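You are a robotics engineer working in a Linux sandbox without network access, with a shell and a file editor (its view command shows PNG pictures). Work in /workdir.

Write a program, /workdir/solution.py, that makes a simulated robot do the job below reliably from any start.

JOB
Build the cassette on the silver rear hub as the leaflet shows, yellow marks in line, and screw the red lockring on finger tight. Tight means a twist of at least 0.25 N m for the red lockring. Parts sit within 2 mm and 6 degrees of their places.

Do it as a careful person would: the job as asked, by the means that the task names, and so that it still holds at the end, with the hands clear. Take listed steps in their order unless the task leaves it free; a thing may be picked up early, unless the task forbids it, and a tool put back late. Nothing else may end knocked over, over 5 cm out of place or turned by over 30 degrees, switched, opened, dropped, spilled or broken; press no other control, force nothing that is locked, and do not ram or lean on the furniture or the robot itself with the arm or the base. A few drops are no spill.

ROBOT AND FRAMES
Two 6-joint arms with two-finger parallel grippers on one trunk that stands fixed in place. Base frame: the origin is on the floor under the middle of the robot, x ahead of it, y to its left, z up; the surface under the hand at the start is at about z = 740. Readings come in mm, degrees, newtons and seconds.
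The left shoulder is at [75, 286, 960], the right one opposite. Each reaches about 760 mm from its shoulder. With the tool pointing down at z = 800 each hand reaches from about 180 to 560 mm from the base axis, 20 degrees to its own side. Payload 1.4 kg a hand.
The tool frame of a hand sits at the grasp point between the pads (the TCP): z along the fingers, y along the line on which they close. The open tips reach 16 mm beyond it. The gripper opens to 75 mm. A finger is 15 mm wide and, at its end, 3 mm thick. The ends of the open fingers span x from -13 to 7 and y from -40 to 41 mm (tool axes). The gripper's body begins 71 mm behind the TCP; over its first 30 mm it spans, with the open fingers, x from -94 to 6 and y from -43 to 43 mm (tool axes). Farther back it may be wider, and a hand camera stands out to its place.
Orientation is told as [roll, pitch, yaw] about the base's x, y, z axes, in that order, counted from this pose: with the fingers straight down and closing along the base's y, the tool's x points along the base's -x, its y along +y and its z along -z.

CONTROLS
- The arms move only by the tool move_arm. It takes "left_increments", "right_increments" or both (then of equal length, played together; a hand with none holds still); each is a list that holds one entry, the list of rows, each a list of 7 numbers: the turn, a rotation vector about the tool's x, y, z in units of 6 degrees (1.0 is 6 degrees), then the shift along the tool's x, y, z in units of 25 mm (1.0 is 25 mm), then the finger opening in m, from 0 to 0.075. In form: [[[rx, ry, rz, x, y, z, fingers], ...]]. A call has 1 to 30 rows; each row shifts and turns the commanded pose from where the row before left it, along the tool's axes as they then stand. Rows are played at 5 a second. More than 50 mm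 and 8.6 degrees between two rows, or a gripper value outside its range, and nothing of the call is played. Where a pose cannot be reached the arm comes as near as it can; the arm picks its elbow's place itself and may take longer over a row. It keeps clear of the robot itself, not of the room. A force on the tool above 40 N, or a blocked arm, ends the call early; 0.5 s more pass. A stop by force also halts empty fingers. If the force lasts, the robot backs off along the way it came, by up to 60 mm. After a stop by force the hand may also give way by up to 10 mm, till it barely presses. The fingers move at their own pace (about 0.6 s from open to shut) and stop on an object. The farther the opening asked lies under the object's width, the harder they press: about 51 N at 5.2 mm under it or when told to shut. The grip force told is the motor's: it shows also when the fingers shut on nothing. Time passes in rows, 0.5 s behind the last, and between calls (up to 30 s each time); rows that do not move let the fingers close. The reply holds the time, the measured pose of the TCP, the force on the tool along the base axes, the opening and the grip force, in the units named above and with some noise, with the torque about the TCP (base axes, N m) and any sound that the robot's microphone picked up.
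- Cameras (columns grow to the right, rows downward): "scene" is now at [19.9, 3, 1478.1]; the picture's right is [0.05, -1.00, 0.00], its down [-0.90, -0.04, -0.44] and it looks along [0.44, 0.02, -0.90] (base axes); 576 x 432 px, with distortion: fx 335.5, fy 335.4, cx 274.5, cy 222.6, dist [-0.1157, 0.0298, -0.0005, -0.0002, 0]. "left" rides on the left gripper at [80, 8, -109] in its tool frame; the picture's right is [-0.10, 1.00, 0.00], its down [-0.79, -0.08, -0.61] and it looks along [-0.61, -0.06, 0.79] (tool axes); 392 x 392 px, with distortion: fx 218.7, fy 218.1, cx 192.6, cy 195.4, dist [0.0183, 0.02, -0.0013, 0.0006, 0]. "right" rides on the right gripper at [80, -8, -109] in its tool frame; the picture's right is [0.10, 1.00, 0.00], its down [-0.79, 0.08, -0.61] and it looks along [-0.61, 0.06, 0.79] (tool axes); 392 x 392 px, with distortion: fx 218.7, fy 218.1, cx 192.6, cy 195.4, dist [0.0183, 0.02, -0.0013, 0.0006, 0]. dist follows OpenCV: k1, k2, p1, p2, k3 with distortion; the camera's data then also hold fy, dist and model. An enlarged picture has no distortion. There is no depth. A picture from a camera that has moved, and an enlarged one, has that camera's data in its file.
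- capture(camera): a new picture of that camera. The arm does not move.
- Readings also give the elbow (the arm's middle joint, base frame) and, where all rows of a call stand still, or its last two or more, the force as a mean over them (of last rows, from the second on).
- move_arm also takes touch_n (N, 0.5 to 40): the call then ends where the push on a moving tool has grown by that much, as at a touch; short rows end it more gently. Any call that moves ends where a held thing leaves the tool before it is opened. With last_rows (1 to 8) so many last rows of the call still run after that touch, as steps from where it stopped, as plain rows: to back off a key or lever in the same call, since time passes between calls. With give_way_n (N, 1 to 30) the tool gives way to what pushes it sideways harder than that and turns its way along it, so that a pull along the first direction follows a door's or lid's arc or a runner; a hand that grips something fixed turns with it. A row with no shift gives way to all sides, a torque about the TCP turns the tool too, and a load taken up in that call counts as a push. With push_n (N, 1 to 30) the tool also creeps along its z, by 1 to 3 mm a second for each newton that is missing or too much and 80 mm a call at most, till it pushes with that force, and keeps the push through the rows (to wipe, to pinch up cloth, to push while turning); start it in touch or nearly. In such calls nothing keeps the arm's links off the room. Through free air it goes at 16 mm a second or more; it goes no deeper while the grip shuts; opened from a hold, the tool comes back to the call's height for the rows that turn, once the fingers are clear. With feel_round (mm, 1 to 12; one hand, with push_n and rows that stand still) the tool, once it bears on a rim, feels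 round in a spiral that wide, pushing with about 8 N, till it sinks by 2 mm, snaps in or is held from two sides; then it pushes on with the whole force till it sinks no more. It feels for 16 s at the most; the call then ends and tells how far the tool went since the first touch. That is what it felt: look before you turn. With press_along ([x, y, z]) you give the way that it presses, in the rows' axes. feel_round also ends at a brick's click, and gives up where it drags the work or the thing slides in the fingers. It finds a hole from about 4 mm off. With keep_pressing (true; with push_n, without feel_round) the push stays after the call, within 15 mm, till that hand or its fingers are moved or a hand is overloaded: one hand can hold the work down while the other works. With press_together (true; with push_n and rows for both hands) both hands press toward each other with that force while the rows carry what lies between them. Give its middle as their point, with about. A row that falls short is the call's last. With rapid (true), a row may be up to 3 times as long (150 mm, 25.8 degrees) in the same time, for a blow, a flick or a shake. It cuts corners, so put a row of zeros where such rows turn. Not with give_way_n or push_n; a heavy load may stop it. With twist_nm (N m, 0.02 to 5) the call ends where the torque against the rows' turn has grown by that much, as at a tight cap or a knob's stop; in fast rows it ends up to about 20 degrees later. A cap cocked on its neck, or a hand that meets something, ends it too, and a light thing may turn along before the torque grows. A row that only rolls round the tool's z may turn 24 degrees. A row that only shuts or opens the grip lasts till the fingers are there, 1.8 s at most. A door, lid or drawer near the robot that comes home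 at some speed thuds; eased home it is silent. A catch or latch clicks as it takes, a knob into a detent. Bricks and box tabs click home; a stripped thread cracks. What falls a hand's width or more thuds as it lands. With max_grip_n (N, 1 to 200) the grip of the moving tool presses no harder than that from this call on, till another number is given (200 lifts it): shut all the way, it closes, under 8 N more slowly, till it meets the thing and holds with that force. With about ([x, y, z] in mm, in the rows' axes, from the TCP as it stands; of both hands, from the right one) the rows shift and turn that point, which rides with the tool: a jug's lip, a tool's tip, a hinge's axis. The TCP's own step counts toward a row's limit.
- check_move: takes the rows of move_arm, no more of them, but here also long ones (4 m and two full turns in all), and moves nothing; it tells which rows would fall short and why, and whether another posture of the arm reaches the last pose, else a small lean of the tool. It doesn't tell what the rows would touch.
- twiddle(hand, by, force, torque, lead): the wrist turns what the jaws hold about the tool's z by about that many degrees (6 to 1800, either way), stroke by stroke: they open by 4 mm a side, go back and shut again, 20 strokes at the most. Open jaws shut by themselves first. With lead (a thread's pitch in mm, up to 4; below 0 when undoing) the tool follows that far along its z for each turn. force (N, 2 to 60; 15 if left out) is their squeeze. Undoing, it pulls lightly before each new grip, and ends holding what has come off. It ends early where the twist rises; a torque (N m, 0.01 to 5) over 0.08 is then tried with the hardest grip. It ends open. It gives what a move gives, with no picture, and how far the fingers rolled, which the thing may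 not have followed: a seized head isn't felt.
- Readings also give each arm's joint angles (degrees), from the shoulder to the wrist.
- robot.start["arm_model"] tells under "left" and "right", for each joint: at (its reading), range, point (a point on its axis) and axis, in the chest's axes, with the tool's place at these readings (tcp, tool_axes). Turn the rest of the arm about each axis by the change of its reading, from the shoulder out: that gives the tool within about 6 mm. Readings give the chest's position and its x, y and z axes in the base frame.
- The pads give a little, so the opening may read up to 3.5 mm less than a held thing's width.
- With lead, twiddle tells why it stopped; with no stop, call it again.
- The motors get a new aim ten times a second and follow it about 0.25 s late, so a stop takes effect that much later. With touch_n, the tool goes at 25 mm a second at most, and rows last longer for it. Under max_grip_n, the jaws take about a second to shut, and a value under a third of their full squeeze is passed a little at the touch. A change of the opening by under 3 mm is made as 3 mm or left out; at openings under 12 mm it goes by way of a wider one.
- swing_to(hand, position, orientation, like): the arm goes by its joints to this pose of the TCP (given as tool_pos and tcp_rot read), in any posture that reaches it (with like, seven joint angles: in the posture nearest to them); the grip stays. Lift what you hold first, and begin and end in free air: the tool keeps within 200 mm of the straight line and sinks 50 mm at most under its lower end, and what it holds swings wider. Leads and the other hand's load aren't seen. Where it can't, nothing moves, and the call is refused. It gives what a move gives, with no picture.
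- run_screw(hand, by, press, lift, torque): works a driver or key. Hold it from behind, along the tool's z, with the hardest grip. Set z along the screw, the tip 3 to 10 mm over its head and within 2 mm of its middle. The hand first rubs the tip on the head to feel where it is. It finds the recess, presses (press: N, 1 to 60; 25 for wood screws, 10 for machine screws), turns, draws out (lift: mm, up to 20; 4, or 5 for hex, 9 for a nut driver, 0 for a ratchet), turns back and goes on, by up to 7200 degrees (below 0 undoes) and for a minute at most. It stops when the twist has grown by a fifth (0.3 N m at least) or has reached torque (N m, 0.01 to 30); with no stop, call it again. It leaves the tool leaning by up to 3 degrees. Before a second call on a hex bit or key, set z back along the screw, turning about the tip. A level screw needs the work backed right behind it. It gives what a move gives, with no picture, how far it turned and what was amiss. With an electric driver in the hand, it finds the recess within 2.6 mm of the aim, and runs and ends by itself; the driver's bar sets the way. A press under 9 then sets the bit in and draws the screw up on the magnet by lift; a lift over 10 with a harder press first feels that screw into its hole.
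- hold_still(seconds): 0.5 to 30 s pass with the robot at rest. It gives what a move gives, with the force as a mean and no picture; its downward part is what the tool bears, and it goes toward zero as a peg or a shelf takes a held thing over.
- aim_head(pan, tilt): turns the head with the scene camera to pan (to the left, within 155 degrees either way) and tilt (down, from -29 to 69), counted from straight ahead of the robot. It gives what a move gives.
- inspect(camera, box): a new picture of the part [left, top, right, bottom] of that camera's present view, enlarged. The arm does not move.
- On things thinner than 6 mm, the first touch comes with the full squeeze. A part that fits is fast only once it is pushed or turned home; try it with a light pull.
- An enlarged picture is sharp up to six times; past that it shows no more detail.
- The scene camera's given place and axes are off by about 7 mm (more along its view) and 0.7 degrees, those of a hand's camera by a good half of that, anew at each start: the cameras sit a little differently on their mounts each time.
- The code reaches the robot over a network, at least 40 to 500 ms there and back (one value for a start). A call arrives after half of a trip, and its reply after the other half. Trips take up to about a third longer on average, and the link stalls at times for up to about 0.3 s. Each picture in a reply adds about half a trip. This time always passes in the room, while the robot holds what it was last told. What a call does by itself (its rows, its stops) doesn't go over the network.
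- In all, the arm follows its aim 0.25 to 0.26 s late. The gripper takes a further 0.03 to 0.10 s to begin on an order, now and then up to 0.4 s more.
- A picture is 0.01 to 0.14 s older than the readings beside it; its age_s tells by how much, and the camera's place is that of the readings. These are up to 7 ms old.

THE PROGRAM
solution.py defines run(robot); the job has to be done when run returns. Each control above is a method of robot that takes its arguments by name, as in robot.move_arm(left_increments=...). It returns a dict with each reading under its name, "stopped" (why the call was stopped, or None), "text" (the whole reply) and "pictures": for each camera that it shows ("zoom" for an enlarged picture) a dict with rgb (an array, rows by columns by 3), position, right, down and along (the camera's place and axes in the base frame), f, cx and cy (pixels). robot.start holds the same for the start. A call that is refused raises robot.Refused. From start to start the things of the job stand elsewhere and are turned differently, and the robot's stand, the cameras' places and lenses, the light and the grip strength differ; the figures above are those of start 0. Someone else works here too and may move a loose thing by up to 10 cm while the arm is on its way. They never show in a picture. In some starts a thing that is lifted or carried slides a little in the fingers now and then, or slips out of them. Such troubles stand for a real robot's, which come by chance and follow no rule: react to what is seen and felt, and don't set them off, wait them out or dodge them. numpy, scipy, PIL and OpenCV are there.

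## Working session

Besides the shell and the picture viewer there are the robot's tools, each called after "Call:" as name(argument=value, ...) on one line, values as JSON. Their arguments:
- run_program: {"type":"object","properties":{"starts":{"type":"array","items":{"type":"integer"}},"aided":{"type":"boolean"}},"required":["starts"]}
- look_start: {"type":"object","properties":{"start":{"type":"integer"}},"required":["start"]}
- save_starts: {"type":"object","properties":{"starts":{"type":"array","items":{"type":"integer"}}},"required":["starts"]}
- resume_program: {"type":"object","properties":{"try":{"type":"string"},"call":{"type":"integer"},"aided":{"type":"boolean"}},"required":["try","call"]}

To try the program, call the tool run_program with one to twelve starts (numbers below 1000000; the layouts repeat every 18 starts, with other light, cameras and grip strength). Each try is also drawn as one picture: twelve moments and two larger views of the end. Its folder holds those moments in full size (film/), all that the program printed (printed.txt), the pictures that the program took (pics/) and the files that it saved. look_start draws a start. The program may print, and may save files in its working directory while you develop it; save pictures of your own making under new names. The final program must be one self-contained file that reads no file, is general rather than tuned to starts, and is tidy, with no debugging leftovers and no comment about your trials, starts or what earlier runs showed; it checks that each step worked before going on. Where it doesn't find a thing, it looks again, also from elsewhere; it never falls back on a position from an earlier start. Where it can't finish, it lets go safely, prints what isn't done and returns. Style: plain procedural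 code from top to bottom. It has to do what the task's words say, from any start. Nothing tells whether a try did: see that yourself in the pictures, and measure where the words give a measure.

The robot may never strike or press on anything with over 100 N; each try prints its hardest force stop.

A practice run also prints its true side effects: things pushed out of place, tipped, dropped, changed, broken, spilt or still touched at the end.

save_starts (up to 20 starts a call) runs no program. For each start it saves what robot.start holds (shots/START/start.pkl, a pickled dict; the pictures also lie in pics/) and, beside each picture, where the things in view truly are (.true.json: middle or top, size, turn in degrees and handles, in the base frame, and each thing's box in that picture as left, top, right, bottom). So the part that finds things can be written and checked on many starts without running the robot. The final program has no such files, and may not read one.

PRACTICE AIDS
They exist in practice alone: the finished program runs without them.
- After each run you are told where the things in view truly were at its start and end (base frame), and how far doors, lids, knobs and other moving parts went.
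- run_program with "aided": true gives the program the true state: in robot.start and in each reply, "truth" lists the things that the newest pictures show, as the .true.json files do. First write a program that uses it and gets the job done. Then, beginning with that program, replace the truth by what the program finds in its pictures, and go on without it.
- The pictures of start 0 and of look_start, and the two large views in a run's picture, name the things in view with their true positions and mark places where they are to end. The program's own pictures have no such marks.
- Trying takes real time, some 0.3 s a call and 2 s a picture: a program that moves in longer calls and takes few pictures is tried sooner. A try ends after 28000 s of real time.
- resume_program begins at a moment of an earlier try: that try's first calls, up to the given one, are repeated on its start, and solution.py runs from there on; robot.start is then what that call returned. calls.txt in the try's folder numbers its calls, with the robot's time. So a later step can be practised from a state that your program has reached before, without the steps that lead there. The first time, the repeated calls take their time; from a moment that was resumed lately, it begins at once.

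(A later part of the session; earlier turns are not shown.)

```bash
cd /workdir && sed -n 1360,1800p solution.py
```

```text
        part.pose = part.pose[0], part.pose[1] @ about("z", spin)
    take_bearings(hand, seen, part.pose, span)


def close_in(bench, hand, part, target, tolerance):
    """Settle at a pose beside the part, and correct it till the hand's camera agrees."""
    for attempt in range(14):
        settle(bench, hand, target)
        sight_part(bench, hand, part, 4)
        error = np.abs(target[0] - true_pose(hand)[0])
        if (error < np.multiply(tolerance, 1 + attempt / 20)).all():
            return
        if attempt and error.max() > 10:
            raise Trouble(f"something is in the {hand.name} hand's way to the {name_of(part.kind)}")
    raise Trouble(f"the {hand.name} hand doesn't come to rest at the {name_of(part.kind)}")


def take_by_rim(bench, hand, part, take):
    """Shut the fingers on the part's rim, coming in level if it barely fits between them. Gives its pose in the hand."""
    _, last_stop, target = way_in(part, take)
    if hand.opening - 2 * radius_of(part.kind) < 8:
        beside = compose(part.pose, shifted(take, 18 * backward_of(take)))
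        close_in(bench, hand, part, shifted(beside, 12 * UP), 3.0)
        close_in(bench, hand, part, beside, 1.2)
    else:
        close_in(bench, hand, part, last_stop, 3.0)
    close_in(bench, hand, part, target, [1.5, 1.5, 0.7])
    place, axes = relative(true_pose(hand), part.pose)
    play(bench, hand, [], 0.0, rest=5, max_grip_n=200)
    return place * [1, 0, 1], axes


def pinching(part, take):
    """The hand's poses and openings that tip a sprocket up to the fingers' pitch and shut on it before it slides."""
    back, pitch = backward_of(take), np.degrees(np.arcsin(-take[1][2, 2]))
    lever = take[0] + take[1][:, 2] * (16 - pinch_depth(part.kind) / 2) + 20 * back + 2 * UP
    angles = np.linspace(0, pitch, int(pitch / 4) + 1)
    poses = [compose(part.pose, shifted(take, turn(np.cross(back, UP) * angle) @ lever - lever + 2 * UP)) for angle in angles]
    return poses, np.r_[np.interp(angles[:-1], [0, 15, 19], [opening_for(part.kind, take), 10, 0]), 0]


def take_by_faces(bench, hand, part, take):
    close_in(bench, hand, part, way_in(part, take)[1], 2.0)
    poses, openings = pinching(part, take)
    close_in(bench, hand, part, poses[0], 1.5)
    play(bench, hand, [reading_for(hand, pose) for pose in poses], openings, rest=4, max_grip_n=200)


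def is_gripping(hand, kind):
    """Whether the shut fingers stand as far apart as this part holds them."""
    return EMPTY_WIDTH < hand.width < 3 if is_pinched(kind) else abs(hand.width + 2.3 - 2 * radius_of(kind)) < 3


def back_off(bench, hand, part, take):
    """Open the fingers and draw them away from a part on its pedestal, by the way they came."""
    if is_pinched(part.kind) and hand.opening == 0:
        poses, openings = pinching(part, take)
        play(bench, hand, [reading_for(hand, pose) for pose in poses[::-1]], openings[::-1])
    play(bench, hand, [], opening_for(part.kind, take), rest=3)
    waiting, last_stop, target = way_in(part, take)
    for pose in (last_stop, waiting):
        if norm(pose[0] - target[0]) > norm(true_pose(hand)[0] - target[0]):
            glide(bench, hand, pose)


def pick(bench, part, grasp):
    """Take the part off its pedestal and lift it."""
    hand, grip = grasp.hand, askew_grip(grasp, grasp.askew)
    try:
        settle(bench, hand, way_in(part, grasp.take)[0], trust=0.8)
        sight_part(bench, hand, part, 6)
        if is_pinched(part.kind):
            take_by_faces(bench, hand, part, grasp.take)
        else:
            grip = take_by_rim(bench, hand, part, grasp.take)
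        if not is_gripping(hand, part.kind):
            raise Trouble(f"the fingers missed the {name_of(part.kind)}")
    except Trouble:
        back_off(bench, hand, part, grasp.take)
        raise
    hand.held = SimpleNamespace(kind=part.kind, grip=grip, grasp=grasp, yaw=0.0, home=part.pose, bearings=(hand.shift, hand.twist))
    bench.parts = [other for other in bench.parts if other is not part]
    play(bench, hand, [shifted(hand.aim, lift * UP) for lift in (3, 7, 12, 20, 30, 40)], rest=1)
    if not is_gripping(hand, part.kind):
        raise Trouble(f"the {name_of(part.kind)} slipped out of the fingers")


def askew_of(held):
    """How far the part is turned in the fingers, against the grasp that was planned."""
    return heading(held.grasp.hold[1] @ held.grip[1])


# ---------------------------------------------------------------- setting a part down on its pedestal


def sight_over_home(bench, hand, home, span):
    """Find the held part in the hand, and correct the hand's true pose by the pedestal or else by the scene camera."""
    kind = hand.held.kind
    part = SimpleNamespace(kind=kind, pose=compose(true_pose(hand), hand.held.grip))
    view = look(bench, hand.name, part.pose[0], radius_of(kind) + span + 4)
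    seen, share = fit_part([view], kind, part.pose, *leeway(span))
    if share > SURE_SHARE and facing(view["pose"][0], part.pose) > EDGE_ON:
        part.pose, hand.held.grip = seen, relative(true_pose(hand), seen)
    if not bearings_from_pedestal(bench, hand, home, part, span):
        view = look(bench, "scene", part.pose[0], radius_of(kind) + span + 8)
        seen, share = fit_part([view], kind, part.pose, [span, span, 1, 1, 1, 1], span)
        if share > SURE_SHARE and visible_share(view, part_outline(kind), seen) > 0.3:
            hand.shift = hand.shift + seen[0] - part.pose[0]


def set_down(bench, hand, home, tip, bore_finger=None):
    """Bring a part that is held by its edges onto its pedestal, as low as its tip or a finger in its bore allows."""
    def over_home(lift):
        place, axes = compose((home.pose[0], home.pose[1] @ tip), inverse(hand.held.grip))
        rise = 1 + pedestal_of(home.kind)[0] * norm(tip[2, :2])
        if bore_finger is not None:
            rise = home.pose[0][2] - height_of(home.kind) + STUB_HEIGHT - (place + axes @ bore_finger)[2]
        return place + (lift + rise) * UP, axes

    travel(bench, hand, over_home(40))
    sight_over_home(bench, hand, home, 14)
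    for lift in (22, 7) + (7, 0, 0) * 4:
        settle(bench, hand, over_home(lift))
        sight_over_home(bench, hand, home, 4)
        if not lift and norm((over_home(0)[0] - true_pose(hand)[0])[:2]) < 1.0:
            return


def put_back(bench, hand):
    """Set the part that was picked up down on its pedestal again."""
    held = hand.held
    part = SimpleNamespace(kind=held.kind, pose=(held.home[0], held.home[1] @ about("z", askew_of(held) - held.grasp.askew)))
    if is_pinched(held.kind):
        take = relative(part.pose, compose(held.home, held.grasp.take))
        lifted = pinching(part, take)[0][-1]
        travel(bench, hand, shifted(lifted, 40 * UP))
        hand.shift, hand.twist = held.bearings
        for lift in (7, 7, 7, 0):
            settle(bench, hand, shifted(lifted, lift * UP))
    else:
        part.pose = nearest(bench.homes, part.pose[0]).pose[0], about("z", heading(part.pose[1]))
        set_down(bench, hand, part, np.eye(3))
        take = inverse(held.grip)
    hand.held = None
    bench.parts.append(part)
    back_off(bench, hand, part, take)


# ---------------------------------------------------------------- finding a fallen part

TIPS = np.arange(-54, 55, 4.5)


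def blurred_over(view, posts):
    """The view with the tops of these posts blurred out of it."""
    image, mask = view["image"], np.zeros(view["image"].shape[:2], np.float32)
    for *top, radius in posts:
        rim = project(view, top + polar(radius + 3, np.arange(0, 360, 15), -2))
        cv2.fillConvexPoly(mask, rim.clip(-1e4, 1e4).round().astype(np.int32), 1.0)
    mask = cv2.GaussianBlur(mask, (0, 0), 2)[..., None]
    return {**view, "image": image + mask * (cv2.GaussianBlur(image, (0, 0), 15) - image)}


def at_rest(bench, kind, pose, view):
    """The fallen part seen at this pose. One that is steep or low reaches down to the board,
    which tells its distance better than its size does."""
    part, sight = SimpleNamespace(kind=kind, pose=pose, view=view), pose[0] - view["pose"][0]
    if not at_home(bench, part) and (lowest_of(part) < bench.floor + 12 or tilt_of(pose[1]) > 35):
        part.pose = shifted(pose, sight * (bench.floor - lowest_of(part)) / sight[2])
    return part


def is_possible(bench, part):
    """Whether a fit of a fallen part proves anything: not if it is nearly edge on, mostly hidden or runs through a pedestal."""
    rim = polar(radius_of(part.kind) - 2, np.arange(0, 360, 15), -1) @ part.pose[1].T + part.pose[0]
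    buried = not at_home(bench, part) and gap_to_posts(np.pad(rim, ((0, 0), (0, 1))), np.array(pedestal_posts(bench))) < -5
    shown = visible_share(part.view, part_outline(part.kind), part.pose)
    return facing(part.view["pose"][0], part.pose) > 2 * EDGE_ON and shown > 0.5 and not buried


def fit_tipped(bench, camera, kind, place):
    """Find a part that may be tipped any way, up to 50 mm from place. Gives the part and the share that was matched."""
    outline, eye, pedestals = part_outline(kind), eye_of(bench, camera)[0], pedestal_posts(bench)
    covers = [hidden_by_post(post, eye) for post in part_posts(bench.parts) + pedestals if norm((post[:3] - place)[:2]) < 200]

    def judged(view, pose, share):
        part = at_rest(bench, kind, pose, view)
        return part, share if is_possible(bench, part) else 0.0

    spins = [about("z", spin) for spin in (np.arange(0, 360 / kind, 3.5) if kind in SPROCKETS else [0])]
    tipped = [(place, turn([a, b, 0]) @ spin) for a, b, spin in product(TIPS, TIPS, spins) if np.hypot(a, b) < 56]
    flat = [(np.r_[place[:2], bench.floor + height_of(kind)], spin) for spin in spins]
    view = blurred_over(look(bench, camera, place, radius_of(kind) + 55), part_posts(bench.parts))
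    starts = search(view, outline, [pose for pose in tipped if facing(eye, pose) > 2 * EDGE_ON], 50, 16)
    starts += search(blurred_over(view, pedestals), outline, flat, 50, 2) + flat[:1]
    view = hiding(view, covers)
    fits = [judged(view, *refine([view], outline, start, [10] * 6, (6, 4, 4, 2.5, 1.5))) for start in starts]
    guess = max(fits, key=lambda fit: fit[1])[0].pose
    view = hiding(look(bench, camera, guess[0], radius_of(kind) + 15), covers)
    part, share = judged(view, *fit_part([view], kind, guess, [10] * 6, 6, 12, 6, -np.inf))
    return part, share


def find_fallen(bench, camera, kind, places):
    """Search round these places for a part that has fallen, and add it to the parts if it is found."""
    fits = []
    for place in places:
        fits.append(fit_tipped(bench, camera, kind, place))
        if fits[-1][1] > GOOD_SHARE:
            break
    part, share = max(fits, key=lambda fit: fit[1])
    if share > (FOUND_SHARE if kind in SPROCKETS else GOOD_SHARE):
        bench.parts.append(part)


def homes_to_search(bench, kinds):
    """The empty pedestals of those kinds of which a part is missing, farthest from the hub first."""
    for home in sorted(empty_homes(bench), key=lambda home: -norm(home.pose[0] - bench.hub[0])):
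        if sum(part.kind == home.kind for part in bench.parts) < kinds.count(home.kind):
            yield home


def search_from_head(bench, kinds, strays):
    """Look for the missing parts where something was seen astray, along the way from their pedestals to the hub, and round them."""
    for home in homes_to_search(bench, kinds):
        start, route = home.pose[0] - 7 * UP, (bench.hub[0] - home.pose[0]) * [1, 1, 0]
        places = [part.pose[0] for part in strays if part.kind == home.kind]
        places += [start + along * unit(route) for along in np.arange(10, norm(route), 70)]
        places += list(start + polar(70, bearing(route) + np.array([60, -60, 120, -120, 180])))
        find_fallen(bench, "scene", home.kind, places)


def search_from_hands(bench, kinds):
    """Look for the missing parts at their pedestals from one side and then from the other."""
    for hand in bench.hands.values():
        for home in homes_to_search(bench, kinds):
            with suppress(Trouble):
                go_and_watch(bench, hand, home.pose[0])
                bearings_from_pedestal(bench, hand, home, None, 20)
                find_fallen(bench, hand.name, home.kind, [home.pose[0] - 7 * UP])
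        park(bench, hand)


# ---------------------------------------------------------------- getting a fallen part back
# Nothing gets under a part that lies on the board. It is taken from above, across its rim or by
# its wall with one finger in the bore, and set on its pedestal again.

FALLEN_DEPTH = 2.5
FLATTEST_LEAN = 42
MOTOR_REACH = 55.0
FINGER_THICKNESS = 2.6 + 0.18 * (FINGER_CORNER[2] - FINGER_FACE[:, 2])


def fallen_grasps(kind):
    """Ways to take a fallen part: the tool's pose in its frame, the width gripped, the tip of the finger that is in
    the bore, and how the part is tipped over its pedestal. A hand on the wall may dip its outer finger deeper."""
    bore, rim = 16.5 if kind == "spacer" else 15.5, radius_of(kind)
    ways = [] if kind == "lockring" else list(product((1, -1), (0, 12), range(0, FLATTEST_LEAN + 1, 6)))
    ways += [(0, 0, lean) for lean in range(0, 67, 6) if 2 * rim + 8 < FULL_OPENING]
    for azimuth, (side, dip, lean) in product(range(0, 360, 10), ways):
        width = (rim - bore) * np.cos(np.radians(dip)) if side else 2 * rim
        place, axes = rim_grasp(kind, azimuth, lean, FALLEN_DEPTH)
        rolled = turn(polar(side * dip, azimuth))
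        take = polar(-side * bore, azimuth + 90) + rolled @ (place + polar(-side * width / 2, azimuth + 90)), rolled @ axes
        yield SimpleNamespace(take=take, width=width, opening=width + 9, tip=turn(polar(max(lean - FLATTEST_LEAN, 0), azimuth + 90)),
                              bore_finger=FINGER_CORNER + [0, side * width / 2, 0] if side else None,
                              score=0.12 * dip - 0.2 * lean - (20 if kind == "spacer" else 8) * abs(side))


def hold_on_edge(kind, grasp, pose, posts, margin):
    """How far the fingers reach down past the part's top face before one comes to rest on something within margin."""
    spans = np.full_like(FINGER_THICKNESS, grasp.width / 2), grasp.opening / 2 + FINGER_THICKNESS
    fingers = np.vstack([FINGER_FACE + np.outer(span, [0, side, 0]) for side in (1, -1) for span in spans]) @ pose[1].T + pose[0]
    over = np.linalg.norm(fingers[:, None, :2] - posts[:, :2], axis=2) < posts[:, 3] + margin
    return rim_height_of(kind) + FALLEN_DEPTH - ((posts[:, 2] - fingers[:, 2:]) * over).max()


def plan_retrieval(bench, part, home):
    """The grasp that leaves the most room where the part lies and over its pedestal, and is unlike those that missed."""
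    posts, eye, grasps = obstacles(bench, part), eye_of(bench, "scene")[0], []
    posts[0, 2] = min(lowest_of(part), bench.floor + 3)
    near = posts[np.linalg.norm(posts[:, :2] - part.pose[0][:2], axis=1) < posts[:, 3] + radius_of(part.kind) + 60]
    for hand in bench.hands.values():
        for grasp in fallen_grasps(part.kind):
            places = part.pose, (home.pose[0], home.pose[1] @ grasp.tip)
            poses = [shifted(compose(place, grasp.take), lift * UP) for place in places for lift in (0, 60)]
            found = postures_for(hand, poses)
            if not found:
                continue
            balls = [arm_balls(hand, joints, grasp.opening) for joints in found[0][::2]]
            gap = min(min(gap_to_posts(arm[BODY], posts), gap_to_posts(arm[WRIST], posts) - MOTOR_REACH) for arm in balls)
            holds = np.clip([hold_on_edge(part.kind, grasp, poses[0], near, margin) for margin in (0.5, 3.0)], -6, 3.5)
            again = sum(norm(difference(poses[0], missed)) < 25 for missed in bench.missed)
            grasp.score += (0.5 * min(found[1], 14) + 0.5 * min(gap, 20) + holds @ [4, 1.5] - 10 * again
                            + 4 * share_in_sight(hand, part.kind, found[0][2], home.pose[0], eye))
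            grasp.hand = hand
            if gap > 1:
                grasps.append(grasp)
    if not grasps:
        raise Trouble(f"neither hand can get at the fallen {name_of(part.kind)}")
    return max(grasps, key=lambda grasp: grasp.score)


def sight_fallen(bench, hand, part, span):
    """Let the hand's camera tell how a fallen part lies: together with the view that it was found in,
    if a pedestal shows where the hand truly is."""
    known = bearings_from_pedestal(bench, hand, nearest(empty_homes(bench), part.pose[0]), part, span)
    view = look(bench, hand.name, part.pose[0], radius_of(part.kind) + span + 4)
    edge_on = facing(view["pose"][0], part.pose) < 2 * EDGE_ON
    if known or not edge_on:
        views = [view] + [part.view] * edge_on
        seen, share = fit_part(views, part.kind, part.pose, [span] * 3 + [8] * 3, span, span / 2, 8, CLEAR_MARK)
        if share < SURE_SHARE:
            raise Trouble(f"the fallen {name_of(part.kind)} can't be made out")
        part.pose = seen


def come_to_fallen(bench, part, home):
    """Bring a hand over a fallen part, planning anew as its camera sees better how that lies. Gives the grasp."""
    for span in (16, 8, 8):
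        grasp = plan_retrieval(bench, part, home)
        hand, waiting = grasp.hand, shifted(compose(part.pose, grasp.take), (35 + rise_of(part)) * UP)
        if norm(difference(waiting, true_pose(hand))) < 15 and hand.opening == grasp.opening:
            break
        park(bench, bench.hands[OTHER[hand.name]])
        try:
            travel(bench, hand, waiting, grasp.opening)
            sight_fallen(bench, hand, part, span)
        except Trouble:
            bench.missed.append(compose(part.pose, grasp.take))
            raise
    return grasp


def take_fallen(bench, part, grasp):
    """Sink the fingers past the part's edges, as far as what lies under it allows, and shut them."""
    hand, target, normal = grasp.hand, compose(part.pose, grasp.take), part.pose[1][:, 2]
    try:
        close_in(bench, hand, part, shifted(target, 9 * normal), 2.0)
        for sinking in (0, 1.5, 3):
            settle(bench, hand, shifted(target, -sinking * normal))
            sight_part(bench, hand, part, 4)
            if (true_pose(hand)[0] - target[0]) @ normal < 1.5:
                break
        place, axes = relative(true_pose(hand), part.pose)
        play(bench, hand, [], 0.0, rest=5, max_grip_n=200)
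        if not max(grasp.width - 9, EMPTY_WIDTH) < hand.width < grasp.width + 2:
            raise Trouble(f"the fingers missed the fallen {name_of(part.kind)}")
    except Trouble:
        bench.missed.append(target)
        play(bench, hand, [], grasp.opening, rest=3)
        glide(bench, hand, shifted(target, 40 * UP))
        raise
    hand.held = SimpleNamespace(kind=part.kind, grip=(np.array([place[0], inverse(grasp.take)[0][1], place[2]]), axes))
    bench.parts = [other for other in bench.parts if other is not part]


def way_from_under(part, others):
    """The shift in its own plane that draws a fallen part out from under the others."""
    shift = np.zeros(3)
    for other in others:
        away = part.pose[1] @ ((part.pose[0] - other.pose[0]) @ part.pose[1] * [1, 1, 0])
        overlap = radius_of(part.kind) + radius_of(other.kind) + 5 - norm(away)
        if overlap > 0 and part.pose[0][2] - radius_of(part.kind) * unit(away)[2] < other.pose[0][2] - 4:
            shift += overlap * unit(away)
    return shift


def retrieve(bench, part):
    """Set a fallen part on its pedestal. If that fails on the way, lower the part before letting it go."""
    home = nearest([home for home in empty_homes(bench) if home.kind == part.kind], part.pose[0])
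    grasp = come_to_fallen(bench, part, home)
    hand = grasp.hand
    take_fallen(bench, part, grasp)
    try:
        drawn = shifted(hand.aim, way_from_under(part, bench.parts) + 2 * UP)
        play(bench, hand, line(hand.aim, drawn, 3) + line(drawn, shifted(drawn, 55 * UP), 6), rest=1)
        set_down(bench, hand, home, grasp.tip, grasp.bore_finger)
    except Trouble:
        height = compose(true_pose(hand), hand.held.grip)[0][2] - home.pose[0][2] - 10
        if hand.width > EMPTY_WIDTH and height > 0:
            glide(bench, hand, shifted(true_pose(hand), -height * UP))
        raise
    finally:
        hand.held = None
        play(bench, hand, [], grasp.opening, rest=3)
        glide(bench, hand, shifted(true_pose(hand), 40 * UP))


# ---------------------------------------------------------------- putting a part on the hub

HELD_SHARE = 0.33
ON_HUB_SHARE = 0.5
STRADDLE = 39.0


def look_at_hub(bench, camera, span):
    """A view of the hub, in which the part that is being put on hides what lies behind it."""
    view = look(bench, camera, bench.hub[0] - 14 * UP, (62 if bench.stack else 45) + span)
    parts = [(hand.held.kind, compose(true_pose(hand), hand.held.grip)) for hand in bench.hands.values() if hand.held]
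    parts += [(bench.loose.kind, bench.loose.pose)] if bench.loose else []
    return hiding(view, [hidden_by_part(kind, pose, view["pose"][0]) for kind, pose in parts])


def sight_hub(bench):
    """Fit the hub anew in the scene camera."""
    outline = hub_outline(bench.stack)
    view = look_at_hub(bench, "scene", 0)
    pose, share = locate([view], outline, bench.hub, [3, 3, 3, 0.3, 0.3, 3], 6)
    if share < SURE_SHARE:
        raise Trouble("the hub is not where it was")
    bench.hub = pose


def bearings_from_hub(bench, hand, span):
    """Look at the hub with the hand's camera and correct the hand's true pose by it. Gives the view."""
    outline = hub_outline(bench.stack)
    view = look_at_hub(bench, hand.name, span)
    seen, share = locate([view], outline, bench.hub, *leeway(span), spin=min(span / 4, 5))
    if share < HELD_SHARE:
        raise Trouble(f"the {hand.name} hand's camera can't make out the hub")
    take_bearings(hand, seen, bench.hub, span)
    eye = eye_of(bench, hand.name)
    return {**view, "pose": eye, "hidden": hidden_by_hands(bench, eye[0])}


def watch_hub(bench, hand, postures=None):
    """Bring this hand's camera to bear on the hub, out of the way of the other arm's postures."""
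    go_and_watch(bench, hand, bench.hub[0], postures)
    sight_hub(bench)
    bearings_from_hub(bench, hand, 20 if hand.sightings else 50)
    bearings_from_hub(bench, hand, 4)


def settle_by_hub(bench, hand, target, tolerance):
    """Settle at a pose beside the hub, and correct it till the hand's camera agrees."""
    for _ in range(8):
        settle(bench, hand, target)
        bearings_from_hub(bench, hand, 4)
        if (np.abs(target[0] - true_pose(hand)[0]) < tolerance).all():
            return
```

```bash
cd /workdir && sed -n 1800,2251p solution.py
```

```text
            return


def sight_held(bench, hand, span):
    """Find the held part near the hub, and so its place in the hand."""
    kind = hand.held.kind
    views = [] if is_pinched(kind) else [bearings_from_hub(bench, hand, span)]
    guess = compose(true_pose(hand), hand.held.grip)
    views += [look(bench, camera, guess[0], radius_of(kind) + span + 8) for camera in ("scene", OTHER[hand.name])]
    seen, share = fit_part(views, kind, guess, *leeway(span), CLEAR_MARK if span > 10 else None)
    if share < HELD_SHARE or not is_gripping(hand, kind):
        raise Trouble(f"the {name_of(kind)} can't be made out in the hand")
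    hand.held.grip = relative(true_pose(hand), seen)


def over_hub(bench, hand, height, yaw=0.0):
    """The tool's pose that holds the part in line with the hub, its underside this high over the freehub."""
    part = (height + height_of(hand.held.kind)) * UP, hand.held.grasp.tip @ about("z", hand.held.yaw + yaw)
    return compose(compose(bench.hub, part), inverse(hand.held.grip))


def held_on_hub(bench, hand):
    """Where the held part's underside is in the hub's frame, and how far it is turned out of line."""
    place, axes = relative(bench.hub, compose(true_pose(hand), hand.held.grip))
    return place - height_of(hand.held.kind) * axes[:, 2], turn_vector(hand.held.grasp.tip.T @ axes @ about("z", -hand.held.yaw))


def line_up(bench, hand):
    """Bring the held part in line with the hub, just over the freehub."""
    for _ in range(6):
        settle(bench, hand, over_hub(bench, hand, 3))
        sight_held(bench, hand, 3)
        place, rotation = held_on_hub(bench, hand)
        if norm(place[:2]) < 0.9 and norm(rotation[:2]) < 1.5 and (abs(rotation[2]) < 0.7 or hand.held.kind not in SPROCKETS):
            return


def lower(bench, hand, start, end, step=0.6, circling=0.0, twisting=0.0, aside=(0, 0, 0)):
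    """Lower the held part with a tremble, circling and twisting that much, with the aim that far aside.
    Gives the place it has got to in the hub's frame."""
    def aim_at(height, yaw=0.0, shift=0.0):
        return reading_for(hand, shifted(over_hub(bench, hand, height, yaw), bench.hub[1] @ aside + shift))

    heights = np.linspace(start, end, max(int(abs(start - end) / step), 18 if circling else 6))
    aims = [aim_at(height, twisting * np.sin(0.7 * row), polar(circling, 47 * row)) for row, height in enumerate(heights)]
    play(bench, hand, trembling(hand, aims + [aim_at(end)] * 4, [1.4] * len(aims) + [1.2, 1.0, 0.8, 0]))
    return held_on_hub(bench, hand)[0]


def slide_on(bench, hand):
    """Work the held part onto the splines and down to where it can be let go. A part that bears on the freehub's
    rim skates aside as the arm gives, so the aim is set against that. Gives how far aside the aim still lies."""
    goal = release_height(bench, hand.held.kind)
    entered = max(goal, -2.4)
    place, aside = lower(bench, hand, 3, -8), np.zeros(3)
    for circling, twisting in ((1.0, 1.0), (1.5, 1.5), (2.5, 2.5)):
        if place[2] > entered:
            aside -= place * [1, 1, 0]
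            place = lower(bench, hand, -8, -8, circling=circling, twisting=twisting, aside=aside)
    if place[2] < entered and goal < -6:
        lower(bench, hand, -8, min(goal - 0.5, -8), 1.2)
        return np.zeros(3)
    return aside


def let_go(bench, hand, way_out, aside=0.0):
    """Open the fingers and draw them away from the part. Under a pinched one they have only the room that the stack leaves."""
    kind = hand.held.kind
    bench.loose, hand.held = SimpleNamespace(kind=kind, pose=compose(true_pose(hand), hand.held.grip)), None
    opening = min(FULL_OPENING, 2 * radius_of(kind) + 12)
    play(bench, hand, [], (8.0 if bench.stack else PINCH_OPENING) if is_pinched(kind) else opening, rest=3)
    aims = [shifted(hand.aim, share * way_out - aside) for share in np.linspace(0.15, 1, 10) ** 1.5]
    play(bench, hand, trembling(hand, aims, np.linspace(1.3, 0, 10)), rest=1)


def sight_on_hub(bench, kind, cameras):
    """The pose of a part that has been let go on the freehub, or None if it isn't seen there."""
    level = stack_top(bench.stack) + height_of(kind)
    views = [look(bench, camera, bench.hub[0] + (level + 3) * UP, radius_of(kind) + 16) for camera in cameras]
    fits = []
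    for rise in np.arange(0, 3 - level, 3.0).tolist() or [0]:
        outline = on_hub_outline(kind, level + rise)
        for tip in [np.zeros(3), *polar(9, np.arange(0, 360, 45))]:
            guess = compose(bench.hub, ((level + rise) * UP, turn(tip)))
            fits.append(refine(views, outline, guess, [1, 1, 4, 4, 4, 3]))
        if max(share for _, share in fits) > 0.7:
            break
    seen, share = max(fits, key=lambda fit: fit[1])
    return seen if share > ON_HUB_SHARE else None


def press_flat(bench, hand, part):
    """Press a part that has stuck on the splines down onto the stack, with a fingertip on each side of the freehub."""
    def straddling(axes, height):
        return bench.hub[0] + height * UP - axes @ FINGER_CORNER, axes

    posts, choices = obstacles(bench), []
    high, seat = relative(bench.hub, part.pose)[0][2] + 4, stack_top(bench.stack) + height_of(part.kind)
    for azimuth, lean in product(range(0, 360, 10), range(5, 46, 5)):
        axes = leaning(azimuth, lean)
        found = postures_for(hand, [straddling(axes, height) for height in (seat, seat - 20, 30)])
        if found and gap_to_posts(arm_balls(hand, found[0][0], STRADDLE)[BODY], posts) > 8:
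            choices.append((100 * abs(axes[:, 1] @ part.pose[1][:, 2]) + 0.5 * min(found[1], 12) - 0.1 * lean, axes, found[0]))
    if not choices:
        raise Trouble(f"the {hand.name} hand can't press the {name_of(part.kind)} down")
    _, axes, postures = max(choices, key=lambda choice: choice[0])
    watch_hub(bench, bench.hands[OTHER[hand.name]], postures)
    travel(bench, hand, straddling(axes, 30), STRADDLE)
    bearings_from_hub(bench, hand, 12)
    settle_by_hub(bench, hand, straddling(axes, max(high + 6, 4)), 1.5)
    heights = np.r_[np.arange(max(high + 6, 4), seat - 20, -2.0), np.full(6, seat - 20)]
    play(bench, hand, trembling(hand, [reading_for(hand, straddling(axes, height)) for height in heights], 1.2))
    glide(bench, hand, straddling(axes, 30))


def see_seated(bench, hand, kind):
    """See that the part lies flat on the stack, and press it down where it doesn't."""
    for presses_left in (3, 2, 1, 0):
        seen = sight_on_hub(bench, kind, ("scene", OTHER[hand.name]))
        if seen is None:
            raise Trouble(f"the {name_of(kind)} can't be made out on the hub")
        bench.loose, (place, axes) = SimpleNamespace(kind=kind, pose=seen), relative(bench.hub, seen)
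        if kind == "lockring" or abs(place[2] - stack_top(bench.stack + [kind])) < 1.8 and tilt_of(axes) < 3:
            return
        if presses_left:
            press_flat(bench, hand, bench.loose)
    raise Trouble(f"the {name_of(kind)} doesn't lie flat on the stack")


def room_on_hub(bench, hand, yaw):
    """The room that the arm has to lower the held part when that is turned this far out of line."""
    if abs(wrap(yaw - askew_of(hand.held))) > 30:
        return -np.inf
    heights = (19, release_height(bench, hand.held.kind))
    return min(room_of(posture_for(hand, over_hub(bench, hand, height, yaw - hand.held.yaw))) for height in heights)


def approach(bench, hand, yaw):
    """Come down to just over the axle, with the held part turned this far out of line."""
    hand.held.yaw = yaw
    settle(bench, hand, over_hub(bench, hand, 19), trust=0.8)
    sight_held(bench, hand, 5)


def rest_on_splines(bench, hand):
    """Set the held sprocket, which is turned out of line, on the ends of the splines and round the freehub's rim."""
    for _ in range(6):
        line_up(bench, hand)
        aside = -lower(bench, hand, 3, -4) * [1, 1, 0]
        lower(bench, hand, -4, -4, circling=1.0, aside=aside)
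        sight_held(bench, hand, 3)
        place, _ = held_on_hub(bench, hand)
        if norm(place[:2]) < 1.3 and place[2] < 0.8:
            return
    raise Trouble(f"the {name_of(hand.held.kind)} doesn't rest safely on the hub")


def pinch_anew(bench, hand):
    """Rest a sprocket that sits askew in the fingers on the hub, and pinch it further round."""
    held, askew = hand.held, askew_of(hand.held)
    yaws = [yaw for yaw in askew + np.arange(-28, 29, 2) if abs(yaw) > 6 and room_on_hub(bench, hand, yaw) > 2] or [askew]
    approach(bench, hand, min(yaws, key=abs))
    rest_on_splines(bench, hand)
    resting = compose(true_pose(hand), held.grip)
    play(bench, hand, [], 36.0, rest=3)
    for askew in np.linspace(0, held.yaw, 8):
        held.grip = askew_grip(held.grasp, askew)
        if room_on_hub(bench, hand, held.yaw) > 2:
            break
    play(bench, hand, trembling(hand, line(hand.aim, reading_for(hand, over_hub(bench, hand, 3)), 2, 2), 1.5))
    for height in (3, 1, 0):
        settle(bench, hand, over_hub(bench, hand, height), trust=0.7)
    held.grip = relative(true_pose(hand), resting)
    play(bench, hand, [], 0.0, rest=5, max_grip_n=200)
    lower(bench, hand, 0, 19, 2.0)
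    sight_held(bench, hand, 12)


def carry_to_hub(bench, hand):
    """Bring the held part over the hub with its mark to the stripe."""
    hand.held.yaw = askew_of(hand.held)
    travel(bench, hand, over_hub(bench, hand, 36))
    sight_held(bench, hand, 20)
    for _ in range(8):
        worth_a_new_grip = is_pinched(hand.held.kind) and abs(askew_of(hand.held)) > 8
        if room_on_hub(bench, hand, 0) > (3 if worth_a_new_grip else -1):
            return approach(bench, hand, 0.0)
        if is_pinched(hand.held.kind):
            pinch_anew(bench, hand)
    raise Trouble(f"the {name_of(hand.held.kind)} sits too far askew in the fingers")


def put_on_splines(bench, hand):
    """Slide the held sprocket or spacer onto the freehub, and let it go once it is seen to be on."""
    for _ in range(3):
        line_up(bench, hand)
        aside = slide_on(bench, hand)
        sight_held(bench, hand, 3)
        place, _ = held_on_hub(bench, hand)
        if place[2] < -1.9 and norm(place[:2]) < 1.6:
            return let_go(bench, hand, bench.hub[1] @ hand.held.grasp.way_out, bench.hub[1] @ aside)
    raise Trouble(f"the {name_of(hand.held.kind)} doesn't go onto the splines")


# ---------------------------------------------------------------- screwing the lockring on
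# The arms can't stand upright over the hub, so a leaning hand turns the ring in strokes round the hub's axis.

THREAD_PITCH = 1.0
TIGHTENING_TWIST = 0.6
STROKE_STEP = 5
STROKE_OPENING = 58.0
SEATED_RING_TOP = stack_top(LEAFLET_ORDER[:-1]) + rim_height_of("lockring")


def start_thread(bench, hand):
    """Set the held lockring on the freehub and turn it in under a light push, as far as the arm allows."""
    line_up(bench, hand)
    lower(bench, hand, 3, -3)
    aims = []
    for angle in range(4, 61, 4):
        pose = over_hub(bench, hand, -3, -angle)
        if room_of(posture_for(hand, pose)) < 5 or room_of(posture_for(hand, shifted(pose, 45 * UP))) < 2:
            break
        aims.append(reading_for(hand, pose))
    play(bench, hand, aims, rest=1, twist_nm=TIGHTENING_TWIST)
    sight_held(bench, hand, 3)
    place, rotation = held_on_hub(bench, hand)
    if norm(place[:2]) > 1.6 or place[2] > 4 or norm(rotation[:2]) > 4:
        raise Trouble("the lockring doesn't sit on its thread")
    let_go(bench, hand, 45 * UP)


def ring_grasp(bench, top, azimuth, lean):
    return compose((bench.hub[0] + top * bench.hub[1][:, 2], np.eye(3)), rim_grasp("lockring", azimuth, lean, TIP_DEPTH["lockring"]))


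def plan_strokes(bench):
    """The hand, its lean and its azimuths, clockwise, for a long stroke that has room."""
    posts, plans = obstacles(bench), []
    for hand, lean in product(bench.hands.values(), range(10, 46, 5)):
        azimuths, rooms = list(range(180, -180, -STROKE_STEP)), []
        for azimuth in azimuths:
            joints = posture_for(hand, ring_grasp(bench, SEATED_RING_TOP + 5, azimuth, lean))
            free = gap_to_posts(arm_balls(hand, joints, STROKE_OPENING)[BODY], posts) > 15
            rooms.append(room_of(joints) * free)
        for first, count in product(range(len(azimuths) - 26), range(6, 27)):
            if min(rooms[first:first + count]) > 5:
                score = count + 0.5 * min(rooms[first], 16) - 0.15 * lean
                plans.append((score, hand, lean, azimuths[first:first + count]))
    if not plans:
        raise Trouble("neither hand has room to turn the lockring")
    return max(plans, key=lambda plan: plan[0])[1:]


def sight_ring(bench, hand, span):
    """Correct the hand's true pose by the cassette, and give the height of the lockring's top over the freehub."""
    view, outline = bearings_from_hub(bench, hand, span), part_outline("lockring")
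    guesses = [compose(bench.hub, ((SEATED_RING_TOP + rise) * UP, np.eye(3))) for rise in range(0, 9, 2)]
    seen, share = max((refine([view], outline, guess, [0.5, 0.5, 3, 0.5, 0.5, 0.5]) for guess in guesses), key=lambda fit: fit[1])
    if share < SURE_SHARE:
        raise Trouble("the lockring can't be made out on the hub")
    return relative(bench.hub, seen)[0][2]


def stroke(bench, hand, top, lean, azimuths):
    """Take hold of the ring, turn it, and swing back. Gives how far it turned, and whether the twist stopped it."""
    spare = np.clip(top - SEATED_RING_TOP, 0, 3) / 2
    start = ring_grasp(bench, top - spare, azimuths[0], lean)
    settle_by_hub(bench, hand, start, [2.0, 2.0, 0.9 + spare])
    with suppress(Trouble):
        play(bench, hand, [], 0.0, rest=3, max_grip_n=200)
    reached, resisted = 0, False
    correction = joints_for(hand.side, reading_for(hand, start)) - posture_for(hand, start)

    def aim_at(azimuth, rise):
        return pose_at(hand.side, posture_for(hand, ring_grasp(bench, top - spare + rise, azimuth, lean)) + correction)

    if is_gripping(hand, "lockring"):
        sinking = [aim_at(azimuth, THREAD_PITCH * (azimuth - azimuths[0]) / 360 - 0.5) for azimuth in azimuths[1:]]
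        with suppress(Trouble):
            resisted = play(bench, hand, sinking, twist_nm=TIGHTENING_TWIST) and is_gripping(hand, "lockring")
        reached = int(np.argmin([norm(turn_vector(aim_at(a, 0)[1].T @ hand.read[1])) for a in azimuths]))
    play(bench, hand, [hand.aim] * 3 + [aim_at(azimuth, 4) for azimuth in azimuths[reached::-1]], STROKE_OPENING)
    return reached * STROKE_STEP, resisted


def screw_down(bench):
    """Turn the lockring till it is down on the cassette and meets the tightening twist, and does so again."""
    hand, lean, azimuths = plan_strokes(bench)
    top = stack_top(LEAFLET_ORDER) + 1
    park(bench, bench.hands[OTHER[hand.name]])
    travel(bench, hand, ring_grasp(bench, top + 30, azimuths[0], lean), STROKE_OPENING)
    top = sight_ring(bench, hand, 15)
    glide(bench, hand, ring_grasp(bench, top + 8, azimuths[0], lean))
    top = lowest = sight_ring(bench, hand, 4)
    idle = stops = 0
    while idle < 14:
        turned_by, resisted = stroke(bench, hand, top, lean, azimuths)
        top = sight_ring(bench, hand, 4)
        stops = (stops if turned_by < 30 else 0) + (resisted and top < SEATED_RING_TOP + 1.2)
        if stops == 2:
            glide(bench, hand, shifted(true_pose(hand), 40 * UP))
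            return
        idle, lowest = (0, top) if top < lowest - 0.6 else (idle + 1, lowest)
    raise Trouble("the lockring doesn't draw down tight")


# ---------------------------------------------------------------- the job

HEAD_POSES = ((0, 62), (-14, 56), (14, 56))
TRIES = 8


def holding_hand(bench):
    return next((hand for hand in bench.hands.values() if hand.held), None)


def stand_back(bench):
    """Take both hands, with what they still hold, out of the scene camera's way."""
    for hand in sorted(bench.hands.values(), key=lambda hand: norm(hand.read[0] - (bench.hub or hand.read)[0])):
        at_hub = hand.held and norm(held_on_hub(bench, hand)[0][:2]) < 30
        if hand.held and hand.width < EMPTY_WIDTH:
            let_go(bench, hand, 10 * UP)
            bench.loose = bench.loose if at_hub else None
        elif at_hub:
            aims = line(hand.aim, shifted(hand.aim, max(38 - held_on_hub(bench, hand)[0][2], 0) * UP), 2.5)
            play(bench, hand, trembling(hand, aims, np.linspace(1.4, 0, len(aims))), rest=1)
        with suppress(Trouble):
            park(bench, hand)
    for hand in bench.hands.values():
        park(bench, hand)


def survey(bench):
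    """Find the hub and the parts that aren't on it or in a hand. If any is missing, turn the head and then use the hands' cameras."""
    kinds = None
    for pan, tilt in HEAD_POSES:
        aim_head(bench, pan, tilt)
        plan = plan_view(bench)
        hub = find_hub(bench, plan)
        if hub:
            bench.hub = hub
            under_way = holding_hand(bench) or bench.loose and sight_on_hub(bench, bench.loose.kind, ["scene"])
            kinds = LEAFLET_ORDER[len(bench.stack) + bool(under_way):]
            found = find_parts(bench, plan, kinds)
            bench.parts = [part for part in found if at_home(bench, part)]
            search_from_head(bench, kinds, [part for part in found if not at_home(bench, part)])
            if len(bench.parts) == len(kinds):
                break
    if kinds is None:
        raise Trouble("the hub can't be found")
    if not holding_hand(bench):
        search_from_hands(bench, kinds)
    if len(bench.parts) == len(kinds) and not under_way:
        bench.loose = None
    for part in bench.parts:
        if part.kind not in SPROCKETS:
            part.pose = part.pose[0], part.pose[1] @ about("z", heading(bench.hub[1]) - heading(part.pose[1]))
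    levels = [part.pose[0][2] for part in bench.parts if part.kind in SPROCKETS]
    if not bench.homes and levels:
        bench.floor = np.median(levels) - 22
        bench.homes = [SimpleNamespace(kind=part.kind, pose=part.pose) for part in bench.parts]


def take_stock(bench):
    """Stand back and see how things lie. Parts that have fallen go back on their pedestals."""
    for _ in range(4):
        stand_back(bench)
        survey(bench)
        fallen = [part for part in bench.parts if not at_home(bench, part)]
        if not fallen or holding_hand(bench):
            return
        retrieve(bench, max(fallen, key=lambda part: part.pose[0][2]))
    raise Trouble(f"the {name_of(fallen[0].kind)} doesn't stay on its pedestal")


def fetch(bench, kind):
    """Pick up the nearest part of this kind, planning anew if the hand's camera sees it turned otherwise."""
    parts = [part for part in bench.parts if part.kind == kind]
    if not parts:
        raise Trouble(f"the {name_of(kind)} can't be found")
    part, failed = nearest(parts, bench.hub[0]), bench.grasp
    for _ in range(3):
        bench.grasp, planned = plan_grasp(bench, part, failed), part.pose
        hand, take = bench.grasp.hand, bench.grasp.take
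        watch_hub(bench, bench.hands[OTHER[hand.name]], bench.grasp.postures)
        travel(bench, hand, shifted(way_in(part, take)[0], 15 * UP), opening_for(kind, take))
        sight_part(bench, hand, part, 22)
        if part.pose is planned:
            break
    pick(bench, part, bench.grasp)


def put_on(bench, kind):
    """Take up the step for this part where it stands: fetch it, put it on the hub and see it seated."""
    if holding_hand(bench) or bench.loose:
        watch_hub(bench, bench.hands[OTHER[bench.grasp.hand.name]], bench.grasp.postures[:4])
    else:
        fetch(bench, kind)
    hand = bench.grasp.hand
    if hand.held:
        carry_to_hub(bench, hand)
        (start_thread if kind == "lockring" else put_on_splines)(bench, hand)
    see_seated(bench, hand, kind)
    bench.stack.append(kind)
    bench.grasp = bench.loose = None


def work_through(bench):
    """Do the leaflet's steps in their order. After any trouble stand back, look again and go on from there."""
    failures = 0
    while True:
        try:
            if failures > 1 and holding_hand(bench) and not is_pinched(holding_hand(bench).held.kind):
                stand_back(bench)
                if holding_hand(bench):
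                    put_back(bench, holding_hand(bench))
            if failures or bench.hub is None:
                take_stock(bench)
            for hand in bench.hands.values():
                if not hand.sightings:
                    watch_hub(bench, hand)
            if len(bench.stack) == len(LEAFLET_ORDER):
                return screw_down(bench)
            put_on(bench, LEAFLET_ORDER[len(bench.stack)])
            failures = 0
        except (Trouble, bench.robot.Refused) as trouble:
            failures += 1
            if failures == TRIES:
                raise
            print(f"Looking again, because {trouble}.")


def run(robot):
    bench = new_bench(robot)
    try:
        stand_back(bench)
        for hand in bench.hands.values():
            calibrate_camera(bench, hand)
        work_through(bench)
        print("The cassette is built and the lockring is tight.")
    except (Trouble, robot.Refused) as trouble:
        undone = [f"putting on the {name_of(kind)}" for kind in LEAFLET_ORDER[len(bench.stack):]]
        print(f"Stopped, because {trouble}. Not done: {', '.join(undone + ['tightening the lockring'])}.")
    with suppress(Trouble, robot.Refused):
        stand_back(bench)
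        if holding_hand(bench):
            put_back(bench, holding_hand(bench))
            stand_back(bench)
```

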